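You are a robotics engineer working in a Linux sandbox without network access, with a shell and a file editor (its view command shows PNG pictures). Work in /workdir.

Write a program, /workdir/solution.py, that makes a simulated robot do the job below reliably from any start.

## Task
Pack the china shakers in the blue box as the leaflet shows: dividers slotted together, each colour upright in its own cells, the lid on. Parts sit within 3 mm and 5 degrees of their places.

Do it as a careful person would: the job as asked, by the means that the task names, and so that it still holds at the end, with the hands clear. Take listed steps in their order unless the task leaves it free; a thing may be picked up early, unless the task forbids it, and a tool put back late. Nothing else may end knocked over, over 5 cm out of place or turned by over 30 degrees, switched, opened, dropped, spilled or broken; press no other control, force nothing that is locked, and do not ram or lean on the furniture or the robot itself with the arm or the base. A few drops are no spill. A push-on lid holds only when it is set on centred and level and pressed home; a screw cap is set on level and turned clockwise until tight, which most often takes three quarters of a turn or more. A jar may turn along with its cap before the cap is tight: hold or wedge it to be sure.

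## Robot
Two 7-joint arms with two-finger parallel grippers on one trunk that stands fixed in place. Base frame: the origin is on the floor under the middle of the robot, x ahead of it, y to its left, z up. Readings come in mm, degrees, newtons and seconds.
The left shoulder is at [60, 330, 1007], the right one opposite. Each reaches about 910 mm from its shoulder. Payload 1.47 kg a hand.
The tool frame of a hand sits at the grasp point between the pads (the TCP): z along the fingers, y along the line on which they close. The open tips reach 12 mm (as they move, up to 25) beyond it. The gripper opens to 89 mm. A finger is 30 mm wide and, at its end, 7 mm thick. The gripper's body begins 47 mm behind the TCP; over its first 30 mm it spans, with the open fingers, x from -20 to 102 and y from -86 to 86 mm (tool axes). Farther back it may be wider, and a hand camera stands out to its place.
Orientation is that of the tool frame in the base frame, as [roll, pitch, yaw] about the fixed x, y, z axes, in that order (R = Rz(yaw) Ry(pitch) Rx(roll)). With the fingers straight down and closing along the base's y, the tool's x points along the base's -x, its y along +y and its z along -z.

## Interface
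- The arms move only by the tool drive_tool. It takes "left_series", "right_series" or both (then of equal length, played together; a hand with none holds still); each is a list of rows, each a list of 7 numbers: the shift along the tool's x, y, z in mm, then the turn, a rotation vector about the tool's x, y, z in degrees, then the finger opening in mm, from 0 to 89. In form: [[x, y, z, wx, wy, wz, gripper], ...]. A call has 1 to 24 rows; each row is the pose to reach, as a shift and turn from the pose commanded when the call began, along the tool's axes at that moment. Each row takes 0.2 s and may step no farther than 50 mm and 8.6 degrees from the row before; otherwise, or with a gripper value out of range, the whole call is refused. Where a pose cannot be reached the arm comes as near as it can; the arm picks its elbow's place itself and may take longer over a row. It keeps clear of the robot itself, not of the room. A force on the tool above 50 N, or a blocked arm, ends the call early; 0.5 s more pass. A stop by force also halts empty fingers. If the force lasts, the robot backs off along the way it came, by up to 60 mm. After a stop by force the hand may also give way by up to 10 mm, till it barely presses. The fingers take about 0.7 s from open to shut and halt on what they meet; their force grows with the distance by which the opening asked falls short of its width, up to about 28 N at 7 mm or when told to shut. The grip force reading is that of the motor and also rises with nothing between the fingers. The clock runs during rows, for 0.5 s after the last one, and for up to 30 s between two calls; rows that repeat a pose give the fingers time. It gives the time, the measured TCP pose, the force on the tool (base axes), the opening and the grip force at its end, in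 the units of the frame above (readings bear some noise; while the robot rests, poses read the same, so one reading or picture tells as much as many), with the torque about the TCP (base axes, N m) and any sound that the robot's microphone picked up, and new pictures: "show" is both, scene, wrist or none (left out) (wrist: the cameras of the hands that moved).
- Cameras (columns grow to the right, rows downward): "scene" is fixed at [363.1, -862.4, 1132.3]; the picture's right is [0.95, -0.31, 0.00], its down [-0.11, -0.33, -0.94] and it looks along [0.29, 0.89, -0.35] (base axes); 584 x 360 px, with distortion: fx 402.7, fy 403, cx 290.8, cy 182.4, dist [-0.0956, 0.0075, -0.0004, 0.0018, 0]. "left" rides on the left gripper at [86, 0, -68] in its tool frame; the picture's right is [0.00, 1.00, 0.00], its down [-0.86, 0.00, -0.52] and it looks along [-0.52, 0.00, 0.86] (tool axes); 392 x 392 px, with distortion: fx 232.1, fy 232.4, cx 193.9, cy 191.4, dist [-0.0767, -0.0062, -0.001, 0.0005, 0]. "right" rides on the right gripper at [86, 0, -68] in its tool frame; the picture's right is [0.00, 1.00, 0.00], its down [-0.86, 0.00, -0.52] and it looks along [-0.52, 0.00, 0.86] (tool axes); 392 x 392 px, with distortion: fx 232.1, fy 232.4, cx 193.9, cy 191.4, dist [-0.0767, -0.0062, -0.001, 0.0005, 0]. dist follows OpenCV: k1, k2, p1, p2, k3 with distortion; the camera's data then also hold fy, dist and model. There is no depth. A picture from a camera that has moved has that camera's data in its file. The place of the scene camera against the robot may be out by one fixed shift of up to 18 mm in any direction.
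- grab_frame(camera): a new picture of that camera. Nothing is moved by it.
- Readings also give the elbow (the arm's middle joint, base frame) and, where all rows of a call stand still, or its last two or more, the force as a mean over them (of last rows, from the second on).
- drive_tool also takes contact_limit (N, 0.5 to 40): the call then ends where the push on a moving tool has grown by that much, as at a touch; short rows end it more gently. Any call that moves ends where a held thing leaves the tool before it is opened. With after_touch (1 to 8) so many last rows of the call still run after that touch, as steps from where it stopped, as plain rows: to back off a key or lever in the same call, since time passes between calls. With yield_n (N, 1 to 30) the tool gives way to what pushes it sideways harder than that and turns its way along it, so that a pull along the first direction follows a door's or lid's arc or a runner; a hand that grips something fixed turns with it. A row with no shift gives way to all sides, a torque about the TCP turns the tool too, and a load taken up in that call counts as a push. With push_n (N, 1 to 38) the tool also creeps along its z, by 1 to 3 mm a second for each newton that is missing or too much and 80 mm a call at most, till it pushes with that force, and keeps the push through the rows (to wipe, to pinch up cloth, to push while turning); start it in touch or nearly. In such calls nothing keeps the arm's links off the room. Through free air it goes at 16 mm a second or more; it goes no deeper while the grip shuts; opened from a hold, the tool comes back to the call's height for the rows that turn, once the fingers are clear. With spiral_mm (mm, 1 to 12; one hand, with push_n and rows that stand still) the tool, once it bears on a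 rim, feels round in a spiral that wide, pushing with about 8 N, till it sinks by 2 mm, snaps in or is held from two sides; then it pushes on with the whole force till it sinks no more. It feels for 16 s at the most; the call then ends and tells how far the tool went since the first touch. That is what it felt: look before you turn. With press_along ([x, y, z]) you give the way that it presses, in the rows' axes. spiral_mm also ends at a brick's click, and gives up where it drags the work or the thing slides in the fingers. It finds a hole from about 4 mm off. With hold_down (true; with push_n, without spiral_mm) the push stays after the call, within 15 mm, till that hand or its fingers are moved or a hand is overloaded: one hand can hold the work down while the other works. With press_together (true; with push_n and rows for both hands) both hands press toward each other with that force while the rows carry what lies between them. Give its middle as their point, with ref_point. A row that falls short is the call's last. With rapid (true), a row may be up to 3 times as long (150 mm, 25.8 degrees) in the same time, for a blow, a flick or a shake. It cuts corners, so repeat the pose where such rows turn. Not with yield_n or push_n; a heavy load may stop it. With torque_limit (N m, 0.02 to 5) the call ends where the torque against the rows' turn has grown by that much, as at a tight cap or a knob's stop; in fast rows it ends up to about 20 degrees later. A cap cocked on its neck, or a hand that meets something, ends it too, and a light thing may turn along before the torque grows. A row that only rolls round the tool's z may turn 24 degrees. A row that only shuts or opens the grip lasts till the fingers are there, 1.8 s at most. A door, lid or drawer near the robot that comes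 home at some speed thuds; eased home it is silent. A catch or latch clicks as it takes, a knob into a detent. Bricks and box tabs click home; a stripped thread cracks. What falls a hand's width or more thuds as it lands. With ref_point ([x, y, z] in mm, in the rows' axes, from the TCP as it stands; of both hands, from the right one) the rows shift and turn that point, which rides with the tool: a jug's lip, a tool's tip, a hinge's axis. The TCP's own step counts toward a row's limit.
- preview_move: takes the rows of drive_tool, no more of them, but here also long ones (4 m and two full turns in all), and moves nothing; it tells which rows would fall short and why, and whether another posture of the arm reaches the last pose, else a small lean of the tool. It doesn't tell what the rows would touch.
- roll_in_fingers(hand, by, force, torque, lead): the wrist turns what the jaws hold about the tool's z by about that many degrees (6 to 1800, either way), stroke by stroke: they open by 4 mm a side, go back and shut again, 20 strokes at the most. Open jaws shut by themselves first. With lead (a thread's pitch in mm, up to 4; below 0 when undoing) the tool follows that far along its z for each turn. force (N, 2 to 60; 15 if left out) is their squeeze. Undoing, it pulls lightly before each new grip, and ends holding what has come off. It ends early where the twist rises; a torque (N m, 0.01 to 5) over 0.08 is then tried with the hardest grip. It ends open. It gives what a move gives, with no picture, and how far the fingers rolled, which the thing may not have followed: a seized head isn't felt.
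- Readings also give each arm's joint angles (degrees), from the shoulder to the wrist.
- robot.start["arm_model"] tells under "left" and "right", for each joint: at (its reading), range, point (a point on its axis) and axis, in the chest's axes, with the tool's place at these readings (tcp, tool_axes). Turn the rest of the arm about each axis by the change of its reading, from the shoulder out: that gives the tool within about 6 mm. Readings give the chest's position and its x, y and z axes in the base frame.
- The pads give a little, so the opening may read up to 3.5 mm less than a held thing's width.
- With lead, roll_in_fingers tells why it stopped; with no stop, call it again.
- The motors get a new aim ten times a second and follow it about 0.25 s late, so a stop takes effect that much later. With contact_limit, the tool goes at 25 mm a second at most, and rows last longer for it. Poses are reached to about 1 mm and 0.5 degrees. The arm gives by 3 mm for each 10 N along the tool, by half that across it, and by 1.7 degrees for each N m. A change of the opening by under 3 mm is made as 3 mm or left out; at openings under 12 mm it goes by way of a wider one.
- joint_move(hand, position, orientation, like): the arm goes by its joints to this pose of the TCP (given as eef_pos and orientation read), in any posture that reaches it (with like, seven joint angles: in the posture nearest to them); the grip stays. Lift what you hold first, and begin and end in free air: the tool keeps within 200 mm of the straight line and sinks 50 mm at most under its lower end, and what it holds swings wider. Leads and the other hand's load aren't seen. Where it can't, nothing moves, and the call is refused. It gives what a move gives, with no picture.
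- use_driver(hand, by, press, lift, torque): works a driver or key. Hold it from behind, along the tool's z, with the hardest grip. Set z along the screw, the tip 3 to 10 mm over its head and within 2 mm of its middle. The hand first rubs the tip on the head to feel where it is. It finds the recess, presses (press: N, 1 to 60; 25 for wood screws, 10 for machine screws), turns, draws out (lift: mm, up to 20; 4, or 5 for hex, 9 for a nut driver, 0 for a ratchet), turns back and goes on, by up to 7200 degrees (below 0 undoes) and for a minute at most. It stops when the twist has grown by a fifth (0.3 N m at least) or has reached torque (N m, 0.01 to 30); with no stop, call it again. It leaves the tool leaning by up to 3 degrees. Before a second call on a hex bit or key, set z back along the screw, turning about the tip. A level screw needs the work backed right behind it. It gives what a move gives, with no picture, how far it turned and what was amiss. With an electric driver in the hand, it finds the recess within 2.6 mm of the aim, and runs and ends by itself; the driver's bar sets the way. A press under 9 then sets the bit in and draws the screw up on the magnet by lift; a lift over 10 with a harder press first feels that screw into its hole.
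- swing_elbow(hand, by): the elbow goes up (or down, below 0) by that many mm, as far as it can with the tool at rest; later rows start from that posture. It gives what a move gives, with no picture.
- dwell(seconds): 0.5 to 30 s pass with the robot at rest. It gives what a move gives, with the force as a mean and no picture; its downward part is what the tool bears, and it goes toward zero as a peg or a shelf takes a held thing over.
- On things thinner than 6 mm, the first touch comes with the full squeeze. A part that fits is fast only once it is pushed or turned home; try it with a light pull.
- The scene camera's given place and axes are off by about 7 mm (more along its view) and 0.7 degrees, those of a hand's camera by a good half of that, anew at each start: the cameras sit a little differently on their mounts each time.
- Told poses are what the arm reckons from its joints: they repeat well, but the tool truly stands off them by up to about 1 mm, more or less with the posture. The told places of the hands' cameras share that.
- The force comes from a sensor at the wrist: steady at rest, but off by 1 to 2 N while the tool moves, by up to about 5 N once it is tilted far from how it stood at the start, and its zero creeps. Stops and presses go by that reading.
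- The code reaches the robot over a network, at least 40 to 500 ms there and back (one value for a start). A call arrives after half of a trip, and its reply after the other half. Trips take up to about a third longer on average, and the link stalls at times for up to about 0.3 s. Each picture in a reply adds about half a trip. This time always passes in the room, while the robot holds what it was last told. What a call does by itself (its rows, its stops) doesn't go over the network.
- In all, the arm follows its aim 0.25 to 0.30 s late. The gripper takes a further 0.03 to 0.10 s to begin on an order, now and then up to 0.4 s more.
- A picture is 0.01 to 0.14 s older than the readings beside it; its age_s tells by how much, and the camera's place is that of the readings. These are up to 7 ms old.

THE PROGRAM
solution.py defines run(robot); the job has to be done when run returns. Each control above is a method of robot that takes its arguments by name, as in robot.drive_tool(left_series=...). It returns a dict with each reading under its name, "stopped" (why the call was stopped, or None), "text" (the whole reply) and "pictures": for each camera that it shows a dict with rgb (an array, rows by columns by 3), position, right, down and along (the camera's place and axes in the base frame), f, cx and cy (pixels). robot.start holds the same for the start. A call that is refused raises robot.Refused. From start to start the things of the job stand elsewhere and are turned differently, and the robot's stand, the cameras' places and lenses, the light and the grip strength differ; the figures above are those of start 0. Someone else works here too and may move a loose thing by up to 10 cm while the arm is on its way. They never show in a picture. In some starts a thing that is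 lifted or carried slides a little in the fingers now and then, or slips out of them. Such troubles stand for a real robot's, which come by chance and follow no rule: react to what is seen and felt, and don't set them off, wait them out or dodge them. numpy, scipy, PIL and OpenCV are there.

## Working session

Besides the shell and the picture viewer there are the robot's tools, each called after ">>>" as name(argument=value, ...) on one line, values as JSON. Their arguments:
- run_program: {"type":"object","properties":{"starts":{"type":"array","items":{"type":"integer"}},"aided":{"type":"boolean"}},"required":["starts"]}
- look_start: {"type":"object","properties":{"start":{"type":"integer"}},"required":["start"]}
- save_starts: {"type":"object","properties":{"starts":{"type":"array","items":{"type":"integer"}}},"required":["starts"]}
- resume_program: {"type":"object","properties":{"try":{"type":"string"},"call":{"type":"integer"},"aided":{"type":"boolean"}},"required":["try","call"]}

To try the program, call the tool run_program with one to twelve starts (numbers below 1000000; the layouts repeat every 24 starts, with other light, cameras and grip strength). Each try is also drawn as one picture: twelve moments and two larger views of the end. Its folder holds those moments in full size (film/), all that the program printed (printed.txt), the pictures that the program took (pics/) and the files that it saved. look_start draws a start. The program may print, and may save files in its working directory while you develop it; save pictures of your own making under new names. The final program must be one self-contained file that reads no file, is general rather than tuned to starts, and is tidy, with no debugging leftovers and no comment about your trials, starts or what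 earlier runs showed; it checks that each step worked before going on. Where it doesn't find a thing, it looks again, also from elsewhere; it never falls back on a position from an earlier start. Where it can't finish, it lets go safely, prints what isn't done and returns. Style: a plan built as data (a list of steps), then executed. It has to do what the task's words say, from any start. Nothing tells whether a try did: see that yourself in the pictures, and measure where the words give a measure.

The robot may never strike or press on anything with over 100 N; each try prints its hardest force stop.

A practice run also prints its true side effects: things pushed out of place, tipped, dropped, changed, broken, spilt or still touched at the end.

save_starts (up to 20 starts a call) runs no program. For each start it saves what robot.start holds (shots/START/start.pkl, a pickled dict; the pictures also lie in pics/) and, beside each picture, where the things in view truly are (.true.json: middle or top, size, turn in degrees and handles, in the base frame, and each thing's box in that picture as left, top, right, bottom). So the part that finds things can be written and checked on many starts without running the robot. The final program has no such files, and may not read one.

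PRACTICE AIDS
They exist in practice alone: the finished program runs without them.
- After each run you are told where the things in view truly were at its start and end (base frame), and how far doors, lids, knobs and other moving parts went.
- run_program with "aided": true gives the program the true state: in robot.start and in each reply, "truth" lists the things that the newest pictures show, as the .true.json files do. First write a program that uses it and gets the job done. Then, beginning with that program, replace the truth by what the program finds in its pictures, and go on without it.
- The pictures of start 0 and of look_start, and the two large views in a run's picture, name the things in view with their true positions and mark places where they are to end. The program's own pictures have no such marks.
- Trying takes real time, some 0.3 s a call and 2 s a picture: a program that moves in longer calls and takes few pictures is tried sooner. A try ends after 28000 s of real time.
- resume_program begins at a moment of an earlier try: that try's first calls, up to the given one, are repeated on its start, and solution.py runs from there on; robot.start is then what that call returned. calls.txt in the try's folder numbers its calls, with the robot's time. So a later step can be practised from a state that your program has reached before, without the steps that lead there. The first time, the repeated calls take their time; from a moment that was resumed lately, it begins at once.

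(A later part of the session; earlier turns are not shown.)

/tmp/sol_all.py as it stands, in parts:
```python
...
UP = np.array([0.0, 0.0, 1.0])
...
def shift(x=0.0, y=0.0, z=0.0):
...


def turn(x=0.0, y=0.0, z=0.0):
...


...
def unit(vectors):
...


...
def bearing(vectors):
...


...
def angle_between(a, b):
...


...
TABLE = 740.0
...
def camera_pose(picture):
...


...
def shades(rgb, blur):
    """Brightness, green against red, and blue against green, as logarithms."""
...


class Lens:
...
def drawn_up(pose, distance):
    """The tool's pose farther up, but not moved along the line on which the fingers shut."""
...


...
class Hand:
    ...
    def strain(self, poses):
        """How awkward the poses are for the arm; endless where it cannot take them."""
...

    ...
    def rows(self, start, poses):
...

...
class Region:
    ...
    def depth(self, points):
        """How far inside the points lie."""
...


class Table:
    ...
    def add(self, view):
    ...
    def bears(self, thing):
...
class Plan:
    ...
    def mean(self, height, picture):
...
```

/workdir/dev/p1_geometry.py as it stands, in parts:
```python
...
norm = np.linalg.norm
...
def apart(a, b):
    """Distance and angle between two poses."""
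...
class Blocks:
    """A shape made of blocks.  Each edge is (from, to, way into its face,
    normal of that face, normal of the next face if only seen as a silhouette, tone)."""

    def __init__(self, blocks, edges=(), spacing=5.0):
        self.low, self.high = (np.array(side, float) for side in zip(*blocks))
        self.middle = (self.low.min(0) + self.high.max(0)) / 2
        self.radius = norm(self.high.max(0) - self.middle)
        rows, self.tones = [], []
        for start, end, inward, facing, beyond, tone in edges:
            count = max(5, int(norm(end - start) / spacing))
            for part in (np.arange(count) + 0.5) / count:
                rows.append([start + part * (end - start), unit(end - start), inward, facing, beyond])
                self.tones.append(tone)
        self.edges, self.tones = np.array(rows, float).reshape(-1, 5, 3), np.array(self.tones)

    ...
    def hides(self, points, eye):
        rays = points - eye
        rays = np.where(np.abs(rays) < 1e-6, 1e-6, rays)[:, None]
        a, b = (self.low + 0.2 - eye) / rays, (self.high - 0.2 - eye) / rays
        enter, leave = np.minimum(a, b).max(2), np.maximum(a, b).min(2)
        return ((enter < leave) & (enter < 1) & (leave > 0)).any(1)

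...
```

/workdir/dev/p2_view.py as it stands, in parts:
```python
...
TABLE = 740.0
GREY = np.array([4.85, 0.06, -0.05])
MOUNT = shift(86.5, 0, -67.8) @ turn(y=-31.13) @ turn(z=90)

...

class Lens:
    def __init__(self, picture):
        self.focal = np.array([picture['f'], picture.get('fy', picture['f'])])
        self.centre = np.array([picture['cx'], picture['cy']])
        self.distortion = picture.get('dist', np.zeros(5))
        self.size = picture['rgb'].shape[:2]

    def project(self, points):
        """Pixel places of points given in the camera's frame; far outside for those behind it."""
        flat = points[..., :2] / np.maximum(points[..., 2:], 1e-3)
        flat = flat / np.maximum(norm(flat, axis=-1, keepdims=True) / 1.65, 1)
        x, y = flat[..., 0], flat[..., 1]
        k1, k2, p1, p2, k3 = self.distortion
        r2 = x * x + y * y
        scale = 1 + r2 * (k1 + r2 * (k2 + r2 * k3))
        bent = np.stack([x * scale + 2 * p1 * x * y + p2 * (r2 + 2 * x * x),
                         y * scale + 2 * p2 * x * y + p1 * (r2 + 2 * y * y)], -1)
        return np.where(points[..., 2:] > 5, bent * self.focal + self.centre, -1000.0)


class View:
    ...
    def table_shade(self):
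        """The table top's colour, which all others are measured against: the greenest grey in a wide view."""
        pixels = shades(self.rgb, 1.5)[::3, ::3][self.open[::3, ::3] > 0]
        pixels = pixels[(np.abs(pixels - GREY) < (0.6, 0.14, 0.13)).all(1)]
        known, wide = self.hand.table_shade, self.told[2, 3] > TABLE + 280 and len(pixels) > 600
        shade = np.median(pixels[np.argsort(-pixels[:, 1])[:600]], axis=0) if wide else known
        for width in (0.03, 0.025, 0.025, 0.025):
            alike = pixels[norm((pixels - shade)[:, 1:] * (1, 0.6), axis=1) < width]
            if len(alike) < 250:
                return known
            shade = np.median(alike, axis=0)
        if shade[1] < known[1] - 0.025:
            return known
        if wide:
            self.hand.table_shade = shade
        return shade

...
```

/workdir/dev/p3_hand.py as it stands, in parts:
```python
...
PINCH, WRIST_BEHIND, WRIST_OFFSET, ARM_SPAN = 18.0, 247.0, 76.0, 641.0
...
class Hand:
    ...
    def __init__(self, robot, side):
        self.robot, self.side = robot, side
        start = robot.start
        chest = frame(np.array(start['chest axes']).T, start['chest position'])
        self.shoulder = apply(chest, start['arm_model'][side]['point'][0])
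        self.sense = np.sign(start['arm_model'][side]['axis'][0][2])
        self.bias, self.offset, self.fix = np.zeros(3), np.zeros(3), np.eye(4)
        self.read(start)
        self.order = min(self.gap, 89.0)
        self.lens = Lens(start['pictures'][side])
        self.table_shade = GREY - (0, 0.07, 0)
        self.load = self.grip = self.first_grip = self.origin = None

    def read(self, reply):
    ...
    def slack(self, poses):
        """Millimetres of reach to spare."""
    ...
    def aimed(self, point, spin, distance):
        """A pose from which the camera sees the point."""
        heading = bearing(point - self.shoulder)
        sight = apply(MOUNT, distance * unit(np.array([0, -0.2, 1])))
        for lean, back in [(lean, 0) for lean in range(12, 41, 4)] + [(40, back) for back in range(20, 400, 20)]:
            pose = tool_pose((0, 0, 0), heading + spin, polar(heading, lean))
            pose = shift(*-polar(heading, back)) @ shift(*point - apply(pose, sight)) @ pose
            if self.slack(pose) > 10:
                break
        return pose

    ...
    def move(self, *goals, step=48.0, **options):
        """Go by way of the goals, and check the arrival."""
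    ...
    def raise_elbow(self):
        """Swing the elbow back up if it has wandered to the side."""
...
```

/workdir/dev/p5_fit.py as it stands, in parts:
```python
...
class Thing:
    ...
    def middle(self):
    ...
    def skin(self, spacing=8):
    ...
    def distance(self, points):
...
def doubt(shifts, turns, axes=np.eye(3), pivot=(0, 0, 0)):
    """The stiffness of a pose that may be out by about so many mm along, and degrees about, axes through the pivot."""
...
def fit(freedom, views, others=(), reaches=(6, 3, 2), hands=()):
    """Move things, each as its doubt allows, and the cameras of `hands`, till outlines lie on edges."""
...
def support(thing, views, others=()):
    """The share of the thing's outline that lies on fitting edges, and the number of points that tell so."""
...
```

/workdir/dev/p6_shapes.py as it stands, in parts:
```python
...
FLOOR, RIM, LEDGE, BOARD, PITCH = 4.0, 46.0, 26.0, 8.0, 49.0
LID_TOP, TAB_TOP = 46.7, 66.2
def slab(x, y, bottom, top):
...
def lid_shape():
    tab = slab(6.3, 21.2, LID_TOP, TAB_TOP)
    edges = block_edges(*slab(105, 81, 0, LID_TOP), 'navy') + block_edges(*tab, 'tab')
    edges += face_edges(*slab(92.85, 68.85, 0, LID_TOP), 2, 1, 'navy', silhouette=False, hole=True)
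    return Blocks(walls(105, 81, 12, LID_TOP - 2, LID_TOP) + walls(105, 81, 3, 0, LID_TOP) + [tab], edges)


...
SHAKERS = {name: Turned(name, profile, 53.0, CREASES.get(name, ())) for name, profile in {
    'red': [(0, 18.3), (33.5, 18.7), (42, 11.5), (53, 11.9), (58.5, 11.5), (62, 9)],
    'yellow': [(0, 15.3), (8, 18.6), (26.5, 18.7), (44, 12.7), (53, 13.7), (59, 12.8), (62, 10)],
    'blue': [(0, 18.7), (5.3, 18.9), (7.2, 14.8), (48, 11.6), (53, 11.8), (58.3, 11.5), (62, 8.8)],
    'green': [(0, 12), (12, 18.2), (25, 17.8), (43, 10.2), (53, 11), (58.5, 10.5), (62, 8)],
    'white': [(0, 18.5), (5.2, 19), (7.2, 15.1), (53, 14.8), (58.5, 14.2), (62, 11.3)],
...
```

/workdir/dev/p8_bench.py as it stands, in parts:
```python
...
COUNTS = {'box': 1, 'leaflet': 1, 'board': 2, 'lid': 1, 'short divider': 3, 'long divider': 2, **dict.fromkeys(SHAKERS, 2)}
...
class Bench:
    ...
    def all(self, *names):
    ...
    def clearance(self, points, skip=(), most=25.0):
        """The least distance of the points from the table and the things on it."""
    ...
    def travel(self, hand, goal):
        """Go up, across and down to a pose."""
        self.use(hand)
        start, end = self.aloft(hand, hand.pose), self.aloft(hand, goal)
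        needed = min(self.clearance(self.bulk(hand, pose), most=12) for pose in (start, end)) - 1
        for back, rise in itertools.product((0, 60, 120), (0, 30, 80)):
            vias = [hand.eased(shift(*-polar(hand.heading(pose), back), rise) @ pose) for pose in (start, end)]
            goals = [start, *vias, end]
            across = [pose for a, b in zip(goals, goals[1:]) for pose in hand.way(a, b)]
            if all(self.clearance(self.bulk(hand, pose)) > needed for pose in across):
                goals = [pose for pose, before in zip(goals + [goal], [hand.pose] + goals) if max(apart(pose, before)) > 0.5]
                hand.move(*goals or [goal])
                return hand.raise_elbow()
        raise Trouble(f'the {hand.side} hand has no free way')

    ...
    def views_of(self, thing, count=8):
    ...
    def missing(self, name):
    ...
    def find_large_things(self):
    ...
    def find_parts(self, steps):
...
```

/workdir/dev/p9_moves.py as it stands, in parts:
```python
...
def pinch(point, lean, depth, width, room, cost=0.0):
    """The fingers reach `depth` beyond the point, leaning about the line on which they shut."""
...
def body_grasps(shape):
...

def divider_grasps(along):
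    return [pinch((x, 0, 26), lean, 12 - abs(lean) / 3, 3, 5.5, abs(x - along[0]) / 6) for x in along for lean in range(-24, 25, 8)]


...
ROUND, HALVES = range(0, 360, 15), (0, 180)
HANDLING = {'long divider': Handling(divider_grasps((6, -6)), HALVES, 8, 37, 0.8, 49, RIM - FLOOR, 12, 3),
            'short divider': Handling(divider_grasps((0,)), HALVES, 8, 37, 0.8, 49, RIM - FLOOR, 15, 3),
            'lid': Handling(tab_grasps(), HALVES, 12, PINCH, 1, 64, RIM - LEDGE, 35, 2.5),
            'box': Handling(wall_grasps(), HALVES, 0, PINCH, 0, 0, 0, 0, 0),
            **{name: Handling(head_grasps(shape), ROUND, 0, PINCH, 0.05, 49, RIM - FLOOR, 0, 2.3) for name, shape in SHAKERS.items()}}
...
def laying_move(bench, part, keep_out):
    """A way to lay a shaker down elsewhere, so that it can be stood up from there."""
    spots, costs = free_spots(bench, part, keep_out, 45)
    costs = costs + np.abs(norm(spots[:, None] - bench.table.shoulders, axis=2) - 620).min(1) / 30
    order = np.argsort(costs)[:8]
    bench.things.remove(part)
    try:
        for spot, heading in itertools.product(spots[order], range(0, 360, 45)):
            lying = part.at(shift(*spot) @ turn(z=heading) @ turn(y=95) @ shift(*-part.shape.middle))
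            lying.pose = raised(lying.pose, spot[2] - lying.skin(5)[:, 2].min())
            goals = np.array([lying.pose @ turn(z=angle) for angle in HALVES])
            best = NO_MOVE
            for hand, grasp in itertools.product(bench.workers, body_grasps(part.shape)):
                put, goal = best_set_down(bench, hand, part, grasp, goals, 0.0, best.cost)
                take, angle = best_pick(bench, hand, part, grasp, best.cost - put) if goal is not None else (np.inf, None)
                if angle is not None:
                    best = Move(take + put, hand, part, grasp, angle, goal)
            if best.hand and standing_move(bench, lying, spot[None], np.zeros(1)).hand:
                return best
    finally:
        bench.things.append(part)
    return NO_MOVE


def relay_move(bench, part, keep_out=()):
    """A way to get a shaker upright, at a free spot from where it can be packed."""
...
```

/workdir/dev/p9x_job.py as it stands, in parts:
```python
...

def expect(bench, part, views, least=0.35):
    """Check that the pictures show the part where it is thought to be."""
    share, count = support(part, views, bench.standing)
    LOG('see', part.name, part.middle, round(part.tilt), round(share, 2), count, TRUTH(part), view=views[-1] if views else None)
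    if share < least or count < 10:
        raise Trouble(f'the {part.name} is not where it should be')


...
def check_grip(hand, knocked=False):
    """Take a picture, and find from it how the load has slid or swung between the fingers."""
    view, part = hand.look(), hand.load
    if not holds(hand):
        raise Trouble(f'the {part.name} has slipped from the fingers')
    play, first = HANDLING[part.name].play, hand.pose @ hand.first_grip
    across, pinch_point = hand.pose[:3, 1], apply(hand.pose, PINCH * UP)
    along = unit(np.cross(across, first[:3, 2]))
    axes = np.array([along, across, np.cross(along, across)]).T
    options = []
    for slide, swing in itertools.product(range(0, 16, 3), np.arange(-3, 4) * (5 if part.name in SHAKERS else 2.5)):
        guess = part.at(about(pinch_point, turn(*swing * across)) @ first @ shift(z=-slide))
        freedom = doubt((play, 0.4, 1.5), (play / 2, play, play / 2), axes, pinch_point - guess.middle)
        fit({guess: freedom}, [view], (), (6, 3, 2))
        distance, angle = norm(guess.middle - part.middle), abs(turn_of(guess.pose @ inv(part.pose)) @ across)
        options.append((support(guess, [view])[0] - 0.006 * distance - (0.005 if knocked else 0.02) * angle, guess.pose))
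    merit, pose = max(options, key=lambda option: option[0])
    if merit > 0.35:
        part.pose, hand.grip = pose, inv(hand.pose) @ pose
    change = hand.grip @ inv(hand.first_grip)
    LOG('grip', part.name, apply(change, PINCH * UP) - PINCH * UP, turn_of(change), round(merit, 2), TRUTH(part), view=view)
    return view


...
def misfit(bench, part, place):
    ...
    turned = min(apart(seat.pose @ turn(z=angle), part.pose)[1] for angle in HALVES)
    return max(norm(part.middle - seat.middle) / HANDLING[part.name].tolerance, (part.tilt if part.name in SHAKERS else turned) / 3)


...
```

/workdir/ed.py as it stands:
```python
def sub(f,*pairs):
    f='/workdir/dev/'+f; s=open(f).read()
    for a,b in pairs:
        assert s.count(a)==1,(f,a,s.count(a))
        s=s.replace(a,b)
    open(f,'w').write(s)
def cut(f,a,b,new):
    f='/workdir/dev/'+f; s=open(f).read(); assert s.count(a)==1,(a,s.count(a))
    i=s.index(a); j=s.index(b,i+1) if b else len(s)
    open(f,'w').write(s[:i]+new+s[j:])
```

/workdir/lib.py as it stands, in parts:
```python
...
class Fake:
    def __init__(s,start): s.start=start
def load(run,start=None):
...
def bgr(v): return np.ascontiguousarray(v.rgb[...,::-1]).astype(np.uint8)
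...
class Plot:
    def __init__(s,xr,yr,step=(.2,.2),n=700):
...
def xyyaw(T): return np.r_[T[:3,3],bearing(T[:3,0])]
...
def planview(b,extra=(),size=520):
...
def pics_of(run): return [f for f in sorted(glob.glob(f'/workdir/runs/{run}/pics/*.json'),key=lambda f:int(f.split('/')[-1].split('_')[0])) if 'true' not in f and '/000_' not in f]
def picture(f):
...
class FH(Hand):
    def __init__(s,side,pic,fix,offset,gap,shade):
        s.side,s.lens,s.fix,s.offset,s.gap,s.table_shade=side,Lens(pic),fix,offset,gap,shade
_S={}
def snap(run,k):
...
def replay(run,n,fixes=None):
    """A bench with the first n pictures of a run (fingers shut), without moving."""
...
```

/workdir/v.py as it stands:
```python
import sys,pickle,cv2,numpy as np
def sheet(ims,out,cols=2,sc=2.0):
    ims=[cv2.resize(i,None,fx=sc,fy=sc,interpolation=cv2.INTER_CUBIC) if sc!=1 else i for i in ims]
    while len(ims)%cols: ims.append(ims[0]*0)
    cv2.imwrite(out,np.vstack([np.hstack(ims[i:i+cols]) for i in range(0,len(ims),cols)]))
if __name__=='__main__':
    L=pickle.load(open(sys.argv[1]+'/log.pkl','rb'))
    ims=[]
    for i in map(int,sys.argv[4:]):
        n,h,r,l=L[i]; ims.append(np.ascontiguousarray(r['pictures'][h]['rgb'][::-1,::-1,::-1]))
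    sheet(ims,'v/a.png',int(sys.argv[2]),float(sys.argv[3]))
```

View /workdir/runs/016_start61/film.png

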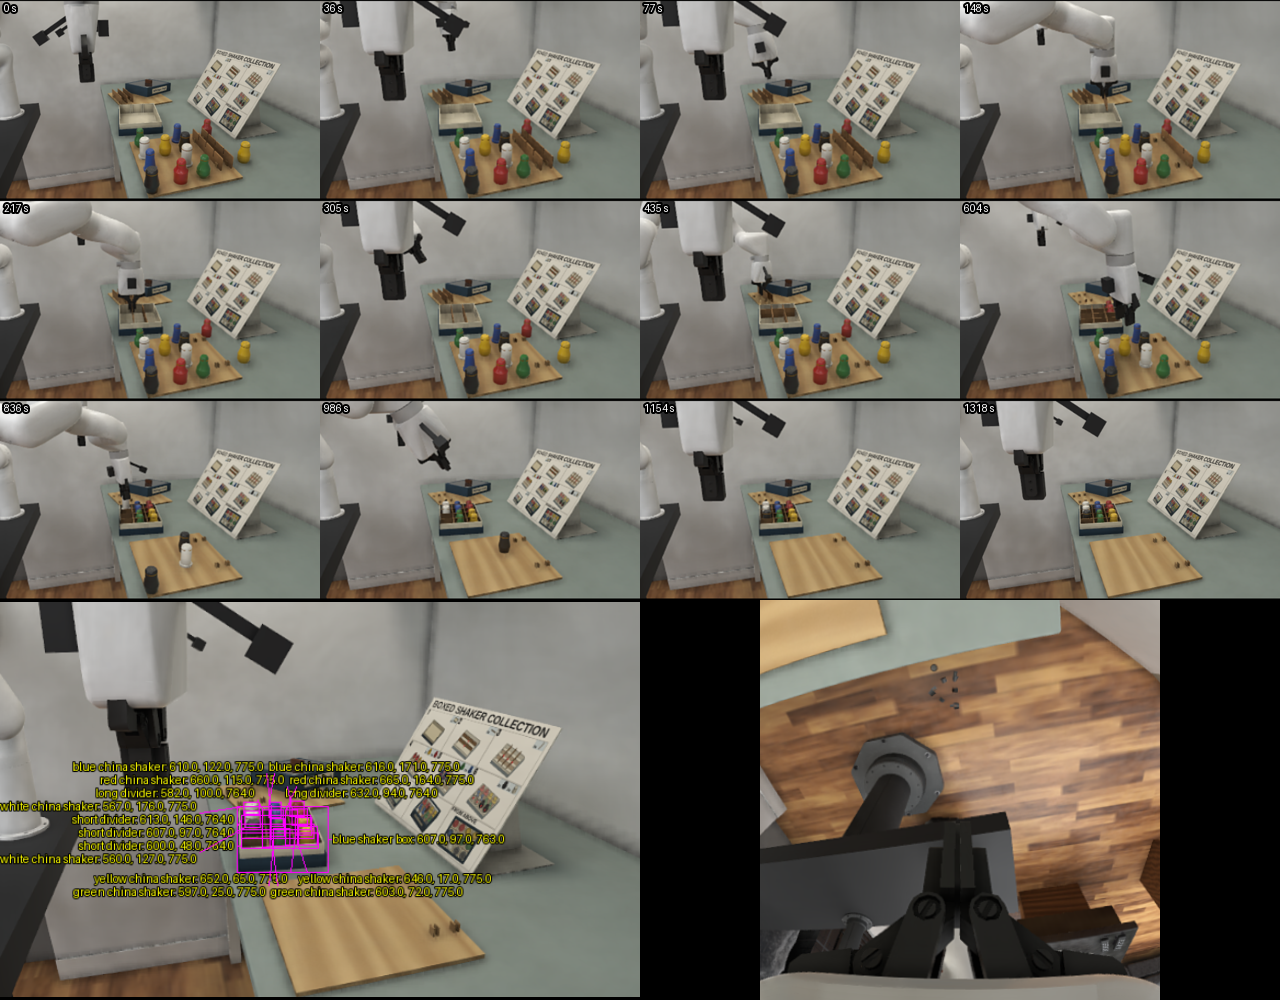

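```bash
cd /workdir && grep -v "^elbow" runs/016_start60/dbg.txt | cut -c1-170 | head -60; echo; cut -c1-170 runs/016_start62/dbg.txt | head -12; echo; grep -v "^elbow" runs/016_start74/dbg.txt | grep -A12 -m1 "TROUBLE" -B8 | cut -c1-170
```

```text
calib [9.9 9. 9.9 10. 8.9 9.7] [-0.1 0.3 0.3 -3.2 3.7 2.4 -0.3 -0.3 -0.] [0.1 -0.4 -0.8 -1.2 3.6 2.4 -0. 0.4 0.1]
stock 22 20 {} 95.7
box_way [630.9 154.8 740. -77.3] [582.9 122.8 740. -77.3] ['blue', 'green']
#0 see blue [529.2 -207.9 774.8] 15 0.93 412 true[0.8 -1.1 0.2] t15
relay blue (array([620., -60., 748.]), 0)
clasp right blue [529.2 -207.9 774.8] 15 lean [8.6 -0.] spin -15 cost 3.9 140.2
#1 see blue [529. -207.8 774.9] 15 0.91 149 true[1. -1.2 0.1] t15
#2 see blue [529.2 -207.8 774.9] 15 0.93 149 true[0.8 -1.2 0.1] t15
#3 see blue [529.3 -207.9 775.] 15 0.85 147 true[0.7 -1.1 0.] t15
shut 23.4 23.6 [-0.4 -0.2 0.5] [-0. 0.2 -0.] F [-0.3 -0.1 0.1]
#4 grip blue [-0. -0.1 -0.] [0. 0. -0.] 0.87 true[1. -1.3 -0.1] t15
#5 grip blue [0. -0.2 0.1] [0. 0. -0.] 0.82 true[0.1 -1.4 -0.7] t0
ease row 15 (right hand): F changed by as muc [-0.2 -0.1 14.3] 0.1 F [-0.2 -0.4 0.4] gap 23.4
#6 see blue [619.6 -59.9 779.3] 0 0.91 131 true[0.4 -1.1 -0.3] t0
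box_way [630.9 154.8 740. -77.3] [582.9 122.8 740. -77.3] ['blue', 'green']
#7 see green [556.5 38. 757.4] 104 0.91 431 true[0.5 -0. -1.4] t102
relay green None
box_way [630.9 154.8 740. -77.3] [] []
#8 see black [716.6 -385.2 758.1] 97 0.95 362 
relay black (array([589.1, -340. , 760.1]), 95)
clasp right black [716.6 -385.2 758.1] 97 lean [-0.1 2.3] spin -82 cost 0.6 230.8
#9 see black [716.5 -384.7 758.] 97 0.85 145 
#10 see black [716.5 -384.6 757.8] 98 0.83 145 
#11 see black [716.6 -384.5 757.7] 98 0.68 145 
shut 38.1 36.6 [0.3 0.3 0.4] [0.1 -0.3 -0.1] F [0.4 -0.1 0.5]
#12 grip black [-0.4 0. -0.] [-0. -0. 0.] 0.69 
#13 grip black [-0.4 0.1 -0.] [-0. -0. 0.] 0.67 
ease row 15 (right hand): F changed by as muc [-0.2 0.2 14.9] 0.4 F [0.3 -0.6 0.6] gap 38.1
box_way [630.9 154.8 740. -77.3] [] []
#14 see black [621.8 -340. 758.5] 96 0.91 366 
relay black (array([575.3, -161.3, 750.3]), 9)
clasp right black [621.8 -340. 758.5] 96 lean [-31. -0.3] spin 2 cost 27.0 280.9
#15 see black [621.3 -339.8 758.6] 96 0.59 151 
#16 see black [621.1 -339.9 758.6] 96 0.45 151 
#17 see black [620.6 -339.9 758.2] 96 0.47 144 
shut 38.1 36.6 [0. -0.1 0.3] [0.2 0.4 -0.] F [0.8 -0.2 0.8]
#18 grip black [1.4 0.6 -0.7] [0. -0. 0.] 0.47 
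#19 grip black [0.8 -0. -0.4] [-0. -0. -0.] 0.53 
ease None [1.1 0.8 0.2] 0.2 F [-0.3 -0.4 -1.] gap 38.1
ease row 15 (right hand): F changed by as muc [1. 0.5 13.8] 0.6 F [-0.4 -0.2 0.] gap 38.1
#20 see black [581.4 -160.9 778.9] 0 0.51 100 
box_way [630.9 154.8 740. -77.3] [] []
#21 see blue [640.9 8.7 755.5] 96 0.93 405 true[1.1 -0.7 -0.5] t97
relay blue (array([658.7, 4.7, 742.9]), 9)
clasp left blue [640.9 8.7 755.5] 96 lean [4.4 -41.1] spin 125 cost 27.0 337.3
#22 see blue [641.8 8.7 755.7] 96 0.8 46 true[0.2 -0.7 -0.7] t97
#23 see blue [641.9 8.9 755.8] 96 0.64 10 true[0.1 -0.9 -0.8] t97
#24 see blue [641.9 9. 755.9] 96 0.0 0 true[0.1 -1. -0.9] t97
TROUBLE the blue is not where it should be
stock 22 14 {'long divider': 1} 421.8
stock 9 16 {} 455.2
box_way [630.8 155. 740. -77.2] [582.8 123. 740. -77.2] ['blue', 'green']
#25 see green [556.5 38.1 757.2] 104 0.91 431 true[0.5 -0.1 -1.2] t102
relay green None
box_way [630.8 155. 740. -77.2] [] []
#26 see blue [641. 8.6 755.1] 97 0.94 405 true[1. -0.6 -0.1] t97
relay blue (array([658.7, 4.7, 742.9]), 9)
clasp left blue [641. 8.6 755.1] 97 lean [3.4 -32.1] spin 124 cost 28.4 541.7
#27 see blue [641.5 8.7 755.4] 97 0.76 57 true[0.5 -0.7 -0.4] t97
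#28 see blue [641.6 9. 755.7] 97 0.89 28 true[0.4 -1. -0.7] t97

elbow 75 43 [-46. -29. 27. 127. 13. 79. -13.] [-32. -26. 16. 127. 7. 78. -7.] [-11. -30. 5.7] [0.1 0.1]
TROUBLE the box is not to be seen
TROUBLE the box is not to be seen
TROUBLE the box is not to be seen
TROUBLE the box is not to be seen
TROUBLE the box is not to be seen
cpu 84

ease row 7 (left hand): F changed by as much [0.1 0.1 10.8] 0.1 F [-0.2 -0.3 0.2] gap 2.7
touched 0.8
ease row 6 (left hand): F changed by as much [0.3 0.2 16.4] 0.2 F [-0.6 -0.1 1.] gap 2.7
pressed 0.4 [-0.6 -0.1 1.] [0.07, 0.1, 0.0]
#33 measure_box [0.4 0.5 -0. -0.] 0.99 818 true[-1.5 1.2 -0.1] t0 y-0.4
#34 see long divider [455. 443.4 764.9] 0 0.91 553 true[0. 0.6 -0.9] t0 y-0.4
PLACED long divider [-1.9 -0.1 0.8] [0.1 -0.2 -0.] 0.7 TRUE[0.2 0.2 0.] t0 361.0
see short divider [204.3 625. 767.6] 0 0.0 0 true[-0.3 -0. 0.4] t0 y0.4
TROUBLE the short divider is not where it should be
stock 22 24 {} 465.1
see short divider [204.5 625. 767.9] 0 0.0 0 true[-0.5 0. 0.1] t0 y0.4
TROUBLE the short divider is not where it should be
stock 22 24 {} 626.1
see short divider [204.3 625. 767.5] 0 0.0 0 true[-0.3 -0. 0.5] t0 y0.4
TROUBLE the short divider is not where it should be
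stock 22 24 {} 793.2
see short divider [204.4 624.9 767.7] 0 0.0 0 true[-0.4 0.1 0.3] t0 y0.4
TROUBLE the short divider is not where it should be
stock 22 24 {} 941.6
see short divider [204.5 625. 767.8] 0 0.0 0 true[-0.5 0. 0.2] t0 y0.3
TROUBLE the short divider is not where it should be
```

```bash
cd /workdir && export OMP_NUM_THREADS=1 OPENBLAS_NUM_THREADS=1 && ls shots | tr '\n' ' '; ls runs/016_start62/pics | head -8; python3 - <<'E'
from lib import *
fs=pics_of('016_start62'); print(len(fs))
sheet([cv2.imread(f.replace('.json','.png')) for f in ['runs/016_start62/pics/000_left.json','runs/016_start62/pics/000_right.json']+fs[:10]],'v/a.png',4,0.75)
E
```

```text
0 1 10 11 12 13 14 15 17 18 19 2 20 21 22 23 3 4 5 6 7 8 9 000_left.json
000_left.png
000_right.json
000_right.png
000_scene.json
000_scene.png
008_right.json
008_right.png
20
```

View /workdir/v/a.png

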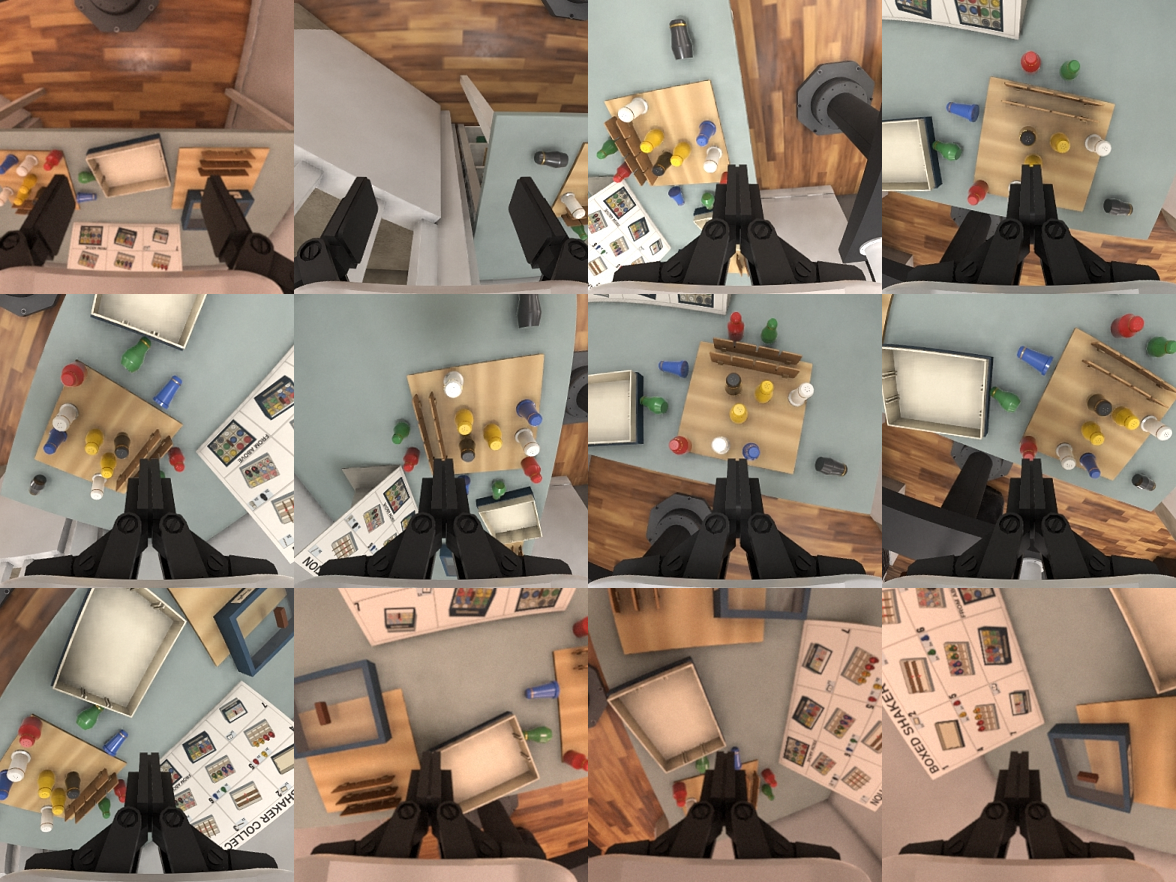

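```bash
cd /workdir && export OMP_NUM_THREADS=1 OPENBLAS_NUM_THREADS=1 && cat > t_wb.py <<'E'
from lib import *
import os
seen=set(); rows=[]; strips=[]
for d in sorted(glob.glob('runs/*_start*'),reverse=True)+sorted(glob.glob('shots/*')):
    n=int(d.split('start')[-1]) if 'start' in d else int(d.split('/')[-1])
    if n in seen or not os.path.exists(d+'/pics/000_left.json'): continue
    seen.add(n)
    for s in ('left','right'):
        p=picture(d+f'/pics/000_{s}.json'); sh=shades(p['rgb'].astype(np.float32),1.5)
        strips.append(cv2.resize(p['rgb'][340:,:,::-1],None,fx=.35,fy=.6))
        low=sh[-6:,130:260].reshape(-1,3); hs=np.median(low,0)
        f=p['rgb'][300:350].reshape(-1,3).astype(float); f=f[f.sum(1)<150]; fm=np.log(f.mean(0))
        # table: known patch
        lens=Lens(p); T=camera_pose(p)
        rows.append((n,s[0],*hs,fm[1]-fm[0],fm[2]-fm[1]))
R=np.array([r[2:] for r in rows]); print(len(R)); print(R.mean(0),R.std(0),R.min(0),R.max(0))
for r in rows:
    if abs(r[3]-R[:,1].mean())>.11 or abs(r[4]-R[:,2].mean())>.11 or r[2]<4.2: print(r[0],r[1],np.array(r[2:]))
print(np.corrcoef(R.T))
sheet(strips,'v/a.png',8,1)
E
python3 t_wb.py
```

```text
94
[ 5.12 -0.02 -0.03 -0.03 -0.05] [0.18 0.04 0.05 0.05 0.06] [ 4.59 -0.23 -0.13 -0.3  -0.21] [5.48 0.07 0.08 0.1  0.09]
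62 l [ 5.09 -0.23 -0.13 -0.3  -0.2 ]
[[ 1.    0.12  0.24 -0.12  0.01]
 [ 0.12  1.    0.68  0.9   0.6 ]
 [ 0.24  0.68  1.    0.56  0.84]
 [-0.12  0.9   0.56  1.    0.65]
 [ 0.01  0.6   0.84  0.65  1.  ]]
```

View /workdir/v/a.png

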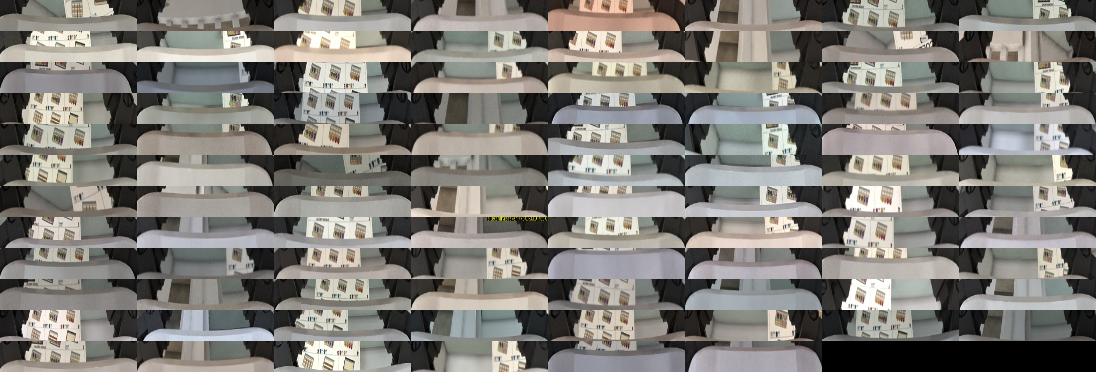

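```bash
cd /workdir && export OMP_NUM_THREADS=1 OPENBLAS_NUM_THREADS=1 && cat > t_wb2.py <<'E'
from lib import *
import os
out=[]
for d in sorted(glob.glob('runs/01[0-6]_start*')):
    run=d.split('/')[1]; n=int(run.split('start')[1])
    if not os.path.exists(f'shots/{n%24}/start.pkl'): continue
    try: b=replay(run,16)
    except Exception as e: continue
    for h in b.hands:
        vs=[v for v in b.views if v.hand is h]
        hs=np.array([np.median(shades(v.rgb,1.5)[-6:,130:260].reshape(-1,3),0) for v in vs])
        tb=np.array([np.median((shades(v.rgb,.7)-v.shades).reshape(-1,3)[:5],0) for v in vs])
        d_=tb-hs
        out.append((n,h.side[0],*np.median(d_,0),*d_.std(0),*hs.std(0),*(h.table_shade-hs[0])))
R=np.array([o[2:] for o in out if o[:2]!=(62,'l')]); np.set_printoptions(precision=3)
print(len(R)); 
for f in (np.mean,np.std,np.min,np.max): print(f(R,axis=0))
E
python3 t_wb2.py
```

```text
69
[ 0.144  0.082 -0.01   0.162  0.012  0.013  0.173  0.012  0.013 -0.204  0.088 -0.02 ]
[0.577 0.015 0.02  0.192 0.014 0.011 0.189 0.015 0.011 0.174 0.025 0.033]
[-0.321  0.047 -0.072  0.     0.     0.     0.     0.     0.    -0.515  0.035 -0.096]
[1.619 0.123 0.038 0.642 0.118 0.087 0.654 0.119 0.087 0.302 0.18  0.059]
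```

```bash
cd /workdir && export OMP_NUM_THREADS=1 OPENBLAS_NUM_THREADS=1 && python3 - <<'E'
from ed import *
sub('p2_view.py',
("GREY = np.array([4.85, 0.06, -0.05])\n",""),
("class Lens:\n","""def expected_grey(picture):
    \"\"\"About how the table top will look, told by the gripper's white housing at the picture's lower edge.\"\"\"
    housing = shades(picture['rgb'].astype(np.float32), 1.5)[-6:, 130:260]
    return np.median(housing, axis=(0, 1)) * (0, 1, 1) + (4.85, 0.085, -0.02)


class Lens:
"""),
("np.abs(pixels - GREY)","np.abs(pixels - self.hand.grey)"))
sub('p3_hand.py',
("        self.table_shade = GREY - (0, 0.07, 0)\n","        self.grey = expected_grey(start['pictures'][side])\n        self.table_shade = self.grey - (0, 0.05, 0)\n"),
("""        for lean, back in [(lean, 0) for lean in range(12, 41, 4)] + [(40, back) for back in range(20, 400, 20)]:
""","""        leans = sorted(range(-32, 41, 4), key=lambda lean: abs(lean - 12))
        for lean, back in [(lean, 0) for lean in leans] + [(40, back) for back in range(20, 400, 20)]:
"""),
("            if self.slack(pose) > 10:\n                break\n        return pose","            if 10 < self.slack(pose) < ARM_SPAN - 250:\n                break\n        return pose"))
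sub('p1_geometry.py',
("""    def __init__(self, blocks, edges=(), spacing=5.0):
        self.low, self.high = (np.array(side, float) for side in zip(*blocks))
""","""    def __init__(self, blocks, edges=(), spacing=5.0, clear=()):
        self.low, self.high = (np.array(side, float) for side in zip(*blocks, *clear))
        self.opaque = len(blocks)
"""),
("return ((enter < leave) & (enter < 1) & (leave > 0)).any(1)","return ((enter < leave) & (enter < 1) & (leave > 0))[:, :self.opaque].any(1)"),
("\"\"\"A shape made of blocks.  Each edge","\"\"\"A shape made of blocks, some of which may be clear.  Each edge"))
sub('p6_shapes.py',
("+ [tab], edges)","+ [tab], edges,\n                  clear=[slab(105, 81, 0, LID_TOP)])"))
sub('p8_bench.py',
("""        \"\"\"Go up, across and down to a pose.\"\"\"""","""        \"\"\"Go up, across, and gently down to a pose.\"\"\""""),
("""                goals = [pose for pose, before in zip(goals + [goal], [hand.pose] + goals) if max(apart(pose, before)) > 0.5]
                hand.move(*goals or [goal])
                return hand.raise_elbow()
""","""                hand.move(*[pose for pose, before in zip(goals, [hand.pose] + goals) if max(apart(pose, before)) > 0.5] or [end])
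                hand.raise_elbow()
                if max(apart(goal, end)) > 0.5:
                    hand.move(goal, step=5, contact_limit=6)
                return
"""))
sub('p9x_job.py',
("def expect(bench, part, views, least=0.35):\n    \"\"\"Check that the pictures show the part where it is thought to be.\"\"\"",
 "def expect(bench, part, views, least=0.35):\n    \"\"\"Check that the part is where it is thought to be, as far as the pictures show that place.\"\"\""),
("    if share < least or count < 10:","    if share < least and count > 25:"),
("""    return max(norm(part.middle - seat.middle) / HANDLING[part.name].tolerance, (part.tilt if part.name in SHAKERS else turned) / 3)""",
 """    error = (part.middle - seat.middle) / (HANDLING[part.name].tolerance, HANDLING[part.name].tolerance, 3)
    return max(norm(error), (part.tilt if part.name in SHAKERS else turned) / 3)"""))
sub('p9_moves.py',("49, RIM - FLOOR, 12, 3)","49, RIM - FLOOR, 12, 3.5)"),("49, RIM - FLOOR, 15, 3)","49, RIM - FLOOR, 15, 3.5)"),("35, 2.5)","35, 4)"))
s=open('lib.py').read()
s=s.replace("s.side,s.lens,s.fix,s.offset,s.gap,s.table_shade=side,Lens(pic),fix,offset,gap,shade","s.side,s.lens,s.fix,s.offset,s.gap,s.table_shade,s.grey=side,Lens(pic),fix,offset,gap,shade,shade")
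s+='''
def bench_at(run,k,n=20):
    b=replay(run,n); s=pickle.load(open(f'/workdir/runs/{run}/snaps.pkl','rb'))[k]
    for name,pose,packed,held in s['things']:
        t=Thing(name,pose); t.packed=packed; b.things.append(t)
    for t in b.all('board'): b.table.bears(t)
    b.workers=b.hands if int(run.split('start')[1])%24!=2 else b.hands[:1]
    return b
'''
open('lib.py','w').write(s)
E
cat > t_stock.py <<'E'
from lib import *
run=sys.argv[1]; b=replay(run,int(sys.argv[2]))
print([h.table_shade for h in b.hands],[h.grey for h in b.hands])
b.find_large_things(); print([(t.name,xyyaw(t.pose)) for t in b.things])
fit({b.box: doubt((20, 20, 0.01), (0.1, 0.1, 10))}, b.views, (), (12, 8, 5, 3, 2), b.hands)
b.things=[]; b.find_large_things(); b.find_parts([])
print({n:b.missing(n) for n in COUNTS if b.missing(n)})
for t in b.things: print(t.name,t.middle.round(),round(t.tilt),round(support(t,b.views_of(t),b.things)[0],2),end='; ')
E
python3 t_stock.py 016_start62 20
```

```text
[array([ 4.97, -0.13, -0.13], dtype=float32), array([ 5.  ,  0.05, -0.04], dtype=float32)] [array([ 4.85, -0.15, -0.15]), array([ 4.85, -0.02, -0.1 ])]
[('box', array([600.76, 116.73, 739.4 , 104.46])), ('leaflet', array([886.8 ,  77.33, 753.65, -90.96])), ('board', array([ 683.77, -224.31,  741.35,   90.22])), ('board', array([671.07, 384.77, 740.51,  89.7 ])), ('lid', array([785.53, 403.23, 744.87,  88.06]))]
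{}
box [598. 112. 762.] 0 0.91; leaflet [1038.   80.  837.] 60 0.92; board [ 681. -221.  744.] 0 0.95; board [667. 384. 744.] 0 0.77; lid [781. 398. 780.] 0 0.89; long divider [ 799. -221.  768.] 0 0.9; long divider [ 766. -221.  769.] 0 0.89; short divider [548. 386. 764.] 0 0.8; short divider [608. 386. 765.] 0 0.77; short divider [578. 386. 765.] 0 0.74; blue [731. -41. 755.] 97 0.95; black [ 584. -434.  758.] 95 0.93; white [ 581. -188.  780.] 0 0.9; white [ 720. -331.  780.] 0 0.89; green [ 852. -241.  771.] 0 0.92; blue [ 581. -254.  779.] 0 0.88; green [640. -18. 757.] 102 0.91; black [ 709. -188.  778.] 0 0.89; yellow [ 709. -254.  779.] 0 0.86; red [ 563. -105.  778.] 0 0.84; yellow [ 653. -211.  779.] 0 0.83; red [ 849. -164.  770.] 0 0.74; 
```

```bash
cd /workdir && export OMP_NUM_THREADS=1 OPENBLAS_NUM_THREADS=1 && python3 - <<'E'
from lib import *
b=bench_at('016_start60',7)
a=planview(b)
v,th=snap('016_start60',7)
cv2.imwrite('v/a.png',np.hstack([a,cv2.resize(bgr(v),(a.shape[0],a.shape[0]))]))
for t in b.all(*SHAKERS): print(t.name,t.middle.round(),round(t.tilt),round(bearing(t.pose[:3,2])),end='; ')
E
```

```text
blue [620. -60. 779.] 0 -30; white [768.  22. 757.] 95 86; blue [641.   9. 756.] 97 96; green [ 868. -242.  771.] 0 -48; red [568. -97. 779.] 0 -172; white [ 643. -202.  780.] 0 121; black [ 707. -136.  779.] 0 52; yellow [ 643. -136.  779.] 0 24; green [556.  38. 757.] 104 94; yellow [ 706. -226.  779.] 0 61; red [ 861. -148.  770.] 0 139; black [ 716. -384.  761.] 94 -88; 
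```

View /workdir/v/a.png

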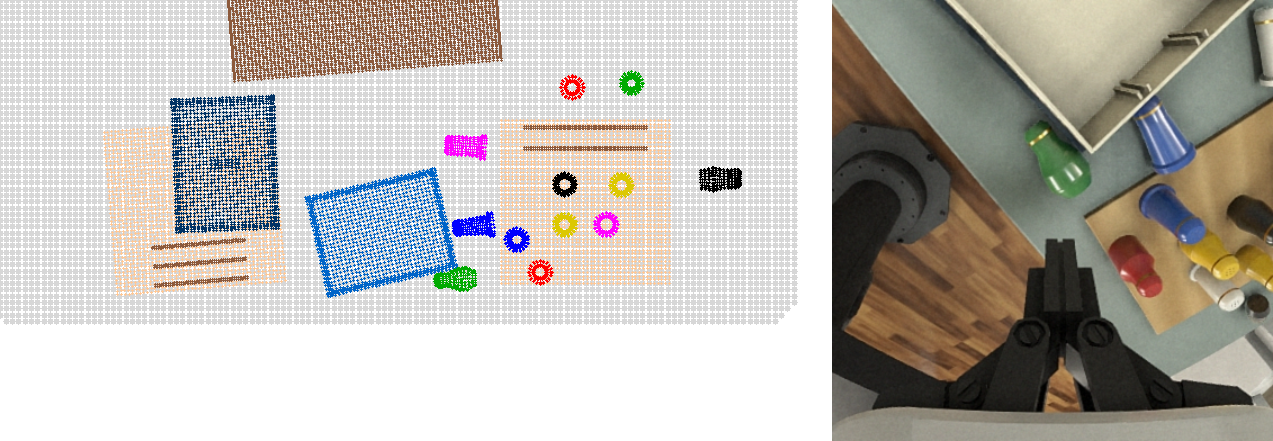

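```bash
cd /workdir && export OMP_NUM_THREADS=1 OPENBLAS_NUM_THREADS=1 && python3 - <<'E'
from ed import *
sub('p9_moves.py',
("def divider_grasps(along):","""def end_grasps(shape):
    grasp = pinch((0, 0, 0), 0, 6, shape.height, 7, 3)
    return [grasp._replace(pose=shift(*shape.middle) @ turn(z=90) @ turn(x=side) @ grasp.pose) for side in (-90, 90)]


def divider_grasps(along):"""),
("itertools.product(bench.workers, body_grasps(part.shape)):","itertools.product(bench.workers, body_grasps(part.shape) + end_grasps(part.shape)):"),
("""    costs = costs + np.abs(norm(spots[:, None] - bench.table.shoulders, axis=2) - 620).min(1) / 30
""","""    costs = costs + np.abs(norm(spots[:, None] - bench.table.shoulders, axis=2) - 620).min(1) / 30
    costs = costs + np.maximum(160 - bench.table.top.depth(spots), 0) / 20
"""))
sub('p9x_job.py',
("""    along = unit(np.cross(across, first[:3, 2]))
    axes = np.array([along, across, np.cross(along, across)]).T
""","""    along = unit(np.cross(across, UP))
    axes = np.array([along, across, np.cross(along, across)]).T
"""),
("@ first @ shift(z=-slide))","@ drawn_up(first, -slide))"))
E
python3 - <<'E'
from lib import *
b=bench_at('016_start60',7)
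for t in b.all(*SHAKERS):
    if t.tilt>20:
        t0=time.time(); m=relay_move(b,t); print(t.name,t.middle.round(),m.hand and (m.hand.side,round(m.cost,1),m.grasp.width,m.goal[:3,3],round(angle_between(m.goal[:3,2],UP))),round(time.time()-t0,1))
E
grep -H -B3 "left the tool\|SLIP\|slipped" runs/01[1-4]*/dbg.txt | cut -c6-170 | head -50
```

```text
white [768.  22. 757.] ('right', np.float64(5.8), np.float64(30.058515283842794), array([ 589.12, -340.  ,  759.38]), 95) 2.0
blue [641.   9. 756.] ('left', np.float64(27.8), np.float64(26.650980392156864), array([658.74,   4.68, 742.93]), 9) 3.6
green [556.  38. 757.] None 52.2
black [ 716. -384.  761.] ('right', np.float64(0.6), np.float64(36.63157894736842), array([ 609.12, -340.  ,  760.09]), 95) 1.9
014_start55/dbg.txt-#68 sight red [-0.6 0.3 -0.1] 0.0 0.7 125 true[0.7 0.9 0.5] t0
014_start55/dbg.txt-#69 sight red [0.3 -0. 0.1] 0.1 0.61 118 true[0.4 0.9 0.5] t0
014_start55/dbg.txt-shut 23.9 23.8 [0.2 -0.5 -0.8] [0.3 -0.2 0.] F [0. 0.5 -0.1] J [-148. -33. 142. 107. 30. 43. -22.]
014_start55/dbg.txt:TROUBLE the right hand did not arrive (stopped in row 5 (right hand): the held thing left the tool; the commanded pose is now the measured one)

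014_start55/dbg.txt-#135 sight blue [0.6 0. 0.3] 0.2 0.79 117 true[0.7 1. -0.5] t0
014_start55/dbg.txt-#136 sight blue [0.4 0.1 0.3] 0.1 0.76 139 true[0.2 1. -0.8] t0
014_start55/dbg.txt-shut 23.9 22.8 [0.4 0.3 -0.4] [-0.2 -0.5 -0.] F [0.1 1.1 0.3] J [-141. -58. 143. 63. 34. 69. -12.]
014_start55/dbg.txt:TROUBLE the right hand did not arrive (stopped in row 6 (right hand): the held thing left the tool; the commanded pose is now the measured one)
```

```bash
cd /workdir && export OMP_NUM_THREADS=1 OPENBLAS_NUM_THREADS=1 && grep -n -A14 "^def take\|^def pick" old/dev_014/p9x_job.py | grep -n "move\|route" | head; grep -A4 "left the tool" runs/014_start55/dbg.txt | cut -c1-150; python3 - <<'E'
from lib import *
b=bench_at('016_start60',7)
t=[t for t in b.all('green') if t.tilt>20][0]
for g in end_grasps(t.shape):
  for h in b.hands:
    for a in ROUND:
        p=t.pose@turn(z=a)@g.pose
        s=h.strain(p)
        if s<np.inf:
            sk=h.skin(p,g.opening); print(h.side,a,round(float(s),1),round(b.clearance(sk,[t],8),1),round(sk[:,2].min()-TABLE,1),[(o.name,round(o.distance(sk).min(),1)) for o in b.things if o is not t and o.distance(sk).min()<3])
E
```

```text
1:80:def take(bench, move):
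2:81-    hand, part = move.hand, move.part
3:82-    hand.grip = hand.first_grip = clasp(bench, move)
5:84-    hand.move(hand.eased(drawn_up(hand.pose, 16)), step=4)
7:86-    hand.move(bench.aloft(hand, hand.pose), step=16)
TROUBLE the right hand did not arrive (stopped in row 5 (right hand): the held thing left the tool; the commanded pose is now the measured one)
elbow -131 -80 [-139. 36. 140. 127. -22. 82. 22.] [-156. 29. 152. 128. -13. 79. 14.] [-3. 52. 16.] [0.3 0.1]
elbow -128 -78 [-140. 35. 141. 128. -22. 82. 22.] [-158. 29. 153. 128. -13. 78. 13.] [-3.2 51.9 16.] [0.4 0.]
elbow -119 -74 [-122. 29. 126. 136. -46. 32. -66.] [-138. 22. 139. 138. -31. 27. -77.] [-6. 45.1 15.1] [0.1 0.1]
stock 22 13 {'black': 1} 419.9
--
TROUBLE the right hand did not arrive (stopped in row 6 (right hand): the held thing left the tool; the commanded pose is now the measured one)
elbow -164 -59 [-130. 41. 135. 127. -28. 85. 28.] [-165. 28. 159. 128. -10. 78. 10.] [-9.1 108.8 37.2] [0.6 0.1]
elbow -132 -80 [-138. 36. 140. 127. -22. 82. 22.] [-156. 29. 152. 127. -14. 79. 13.] [-2.3 53.1 17.] [0.6 0.1]
elbow -125 -25 [-121. 30. 125. 136. -48. 33. -66.] [-164. 18. 164. 139. -11. 23. -92.] [-11.2 99.9 26.] [0.3 0.1]
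stock 22 13 {'black': 1} 776.8
left 0 4.0 -3.0 4.0 [('box', np.float64(-3.0))]
left 15 5.1 -2.9 0.3 [('box', np.float64(-2.9))]
left 30 8.3 -3.0 -2.9 [('box', np.float64(-3.0))]
left 315 12.3 -8.2 -8.2 [('box', np.float64(-1.3))]
left 330 7.5 -2.9 -2.9 [('box', np.float64(-2.9))]
left 345 4.8 -2.8 0.3 [('box', np.float64(-2.8))]
right 0 4.1 -3.0 4.0 [('box', np.float64(-3.0))]
right 15 7.1 -2.9 0.3 [('box', np.float64(-2.9))]
right 315 13.4 -8.2 -8.2 [('box', np.float64(-1.3))]
right 330 8.4 -2.9 -2.9 [('box', np.float64(-2.9))]
right 345 5.3 -2.8 0.3 [('box', np.float64(-2.8))]
left 135 9.7 -5.6 -5.6 [('box', np.float64(-1.3))]
left 150 4.8 -2.9 -2.9 [('box', np.float64(-2.9))]
left 165 1.9 -2.8 0.3 [('box', np.float64(-2.8))]
left 180 0.9 -3.0 4.0 [('box', np.float64(-3.0))]
left 195 1.9 -2.9 0.3 [('box', np.float64(-2.9))]
left 210 4.8 -3.0 -2.9 [('box', np.float64(-3.0))]
right 135 9.7 -5.6 -5.6 [('box', np.float64(-1.3))]
right 150 4.8 -2.9 -2.9 [('box', np.float64(-2.9))]
right 165 1.9 -2.8 0.3 [('box', np.float64(-2.8))]
right 180 0.9 -3.0 4.0 [('box', np.float64(-3.0))]
right 195 4.1 -2.9 0.3 [('box', np.float64(-2.9))]
```

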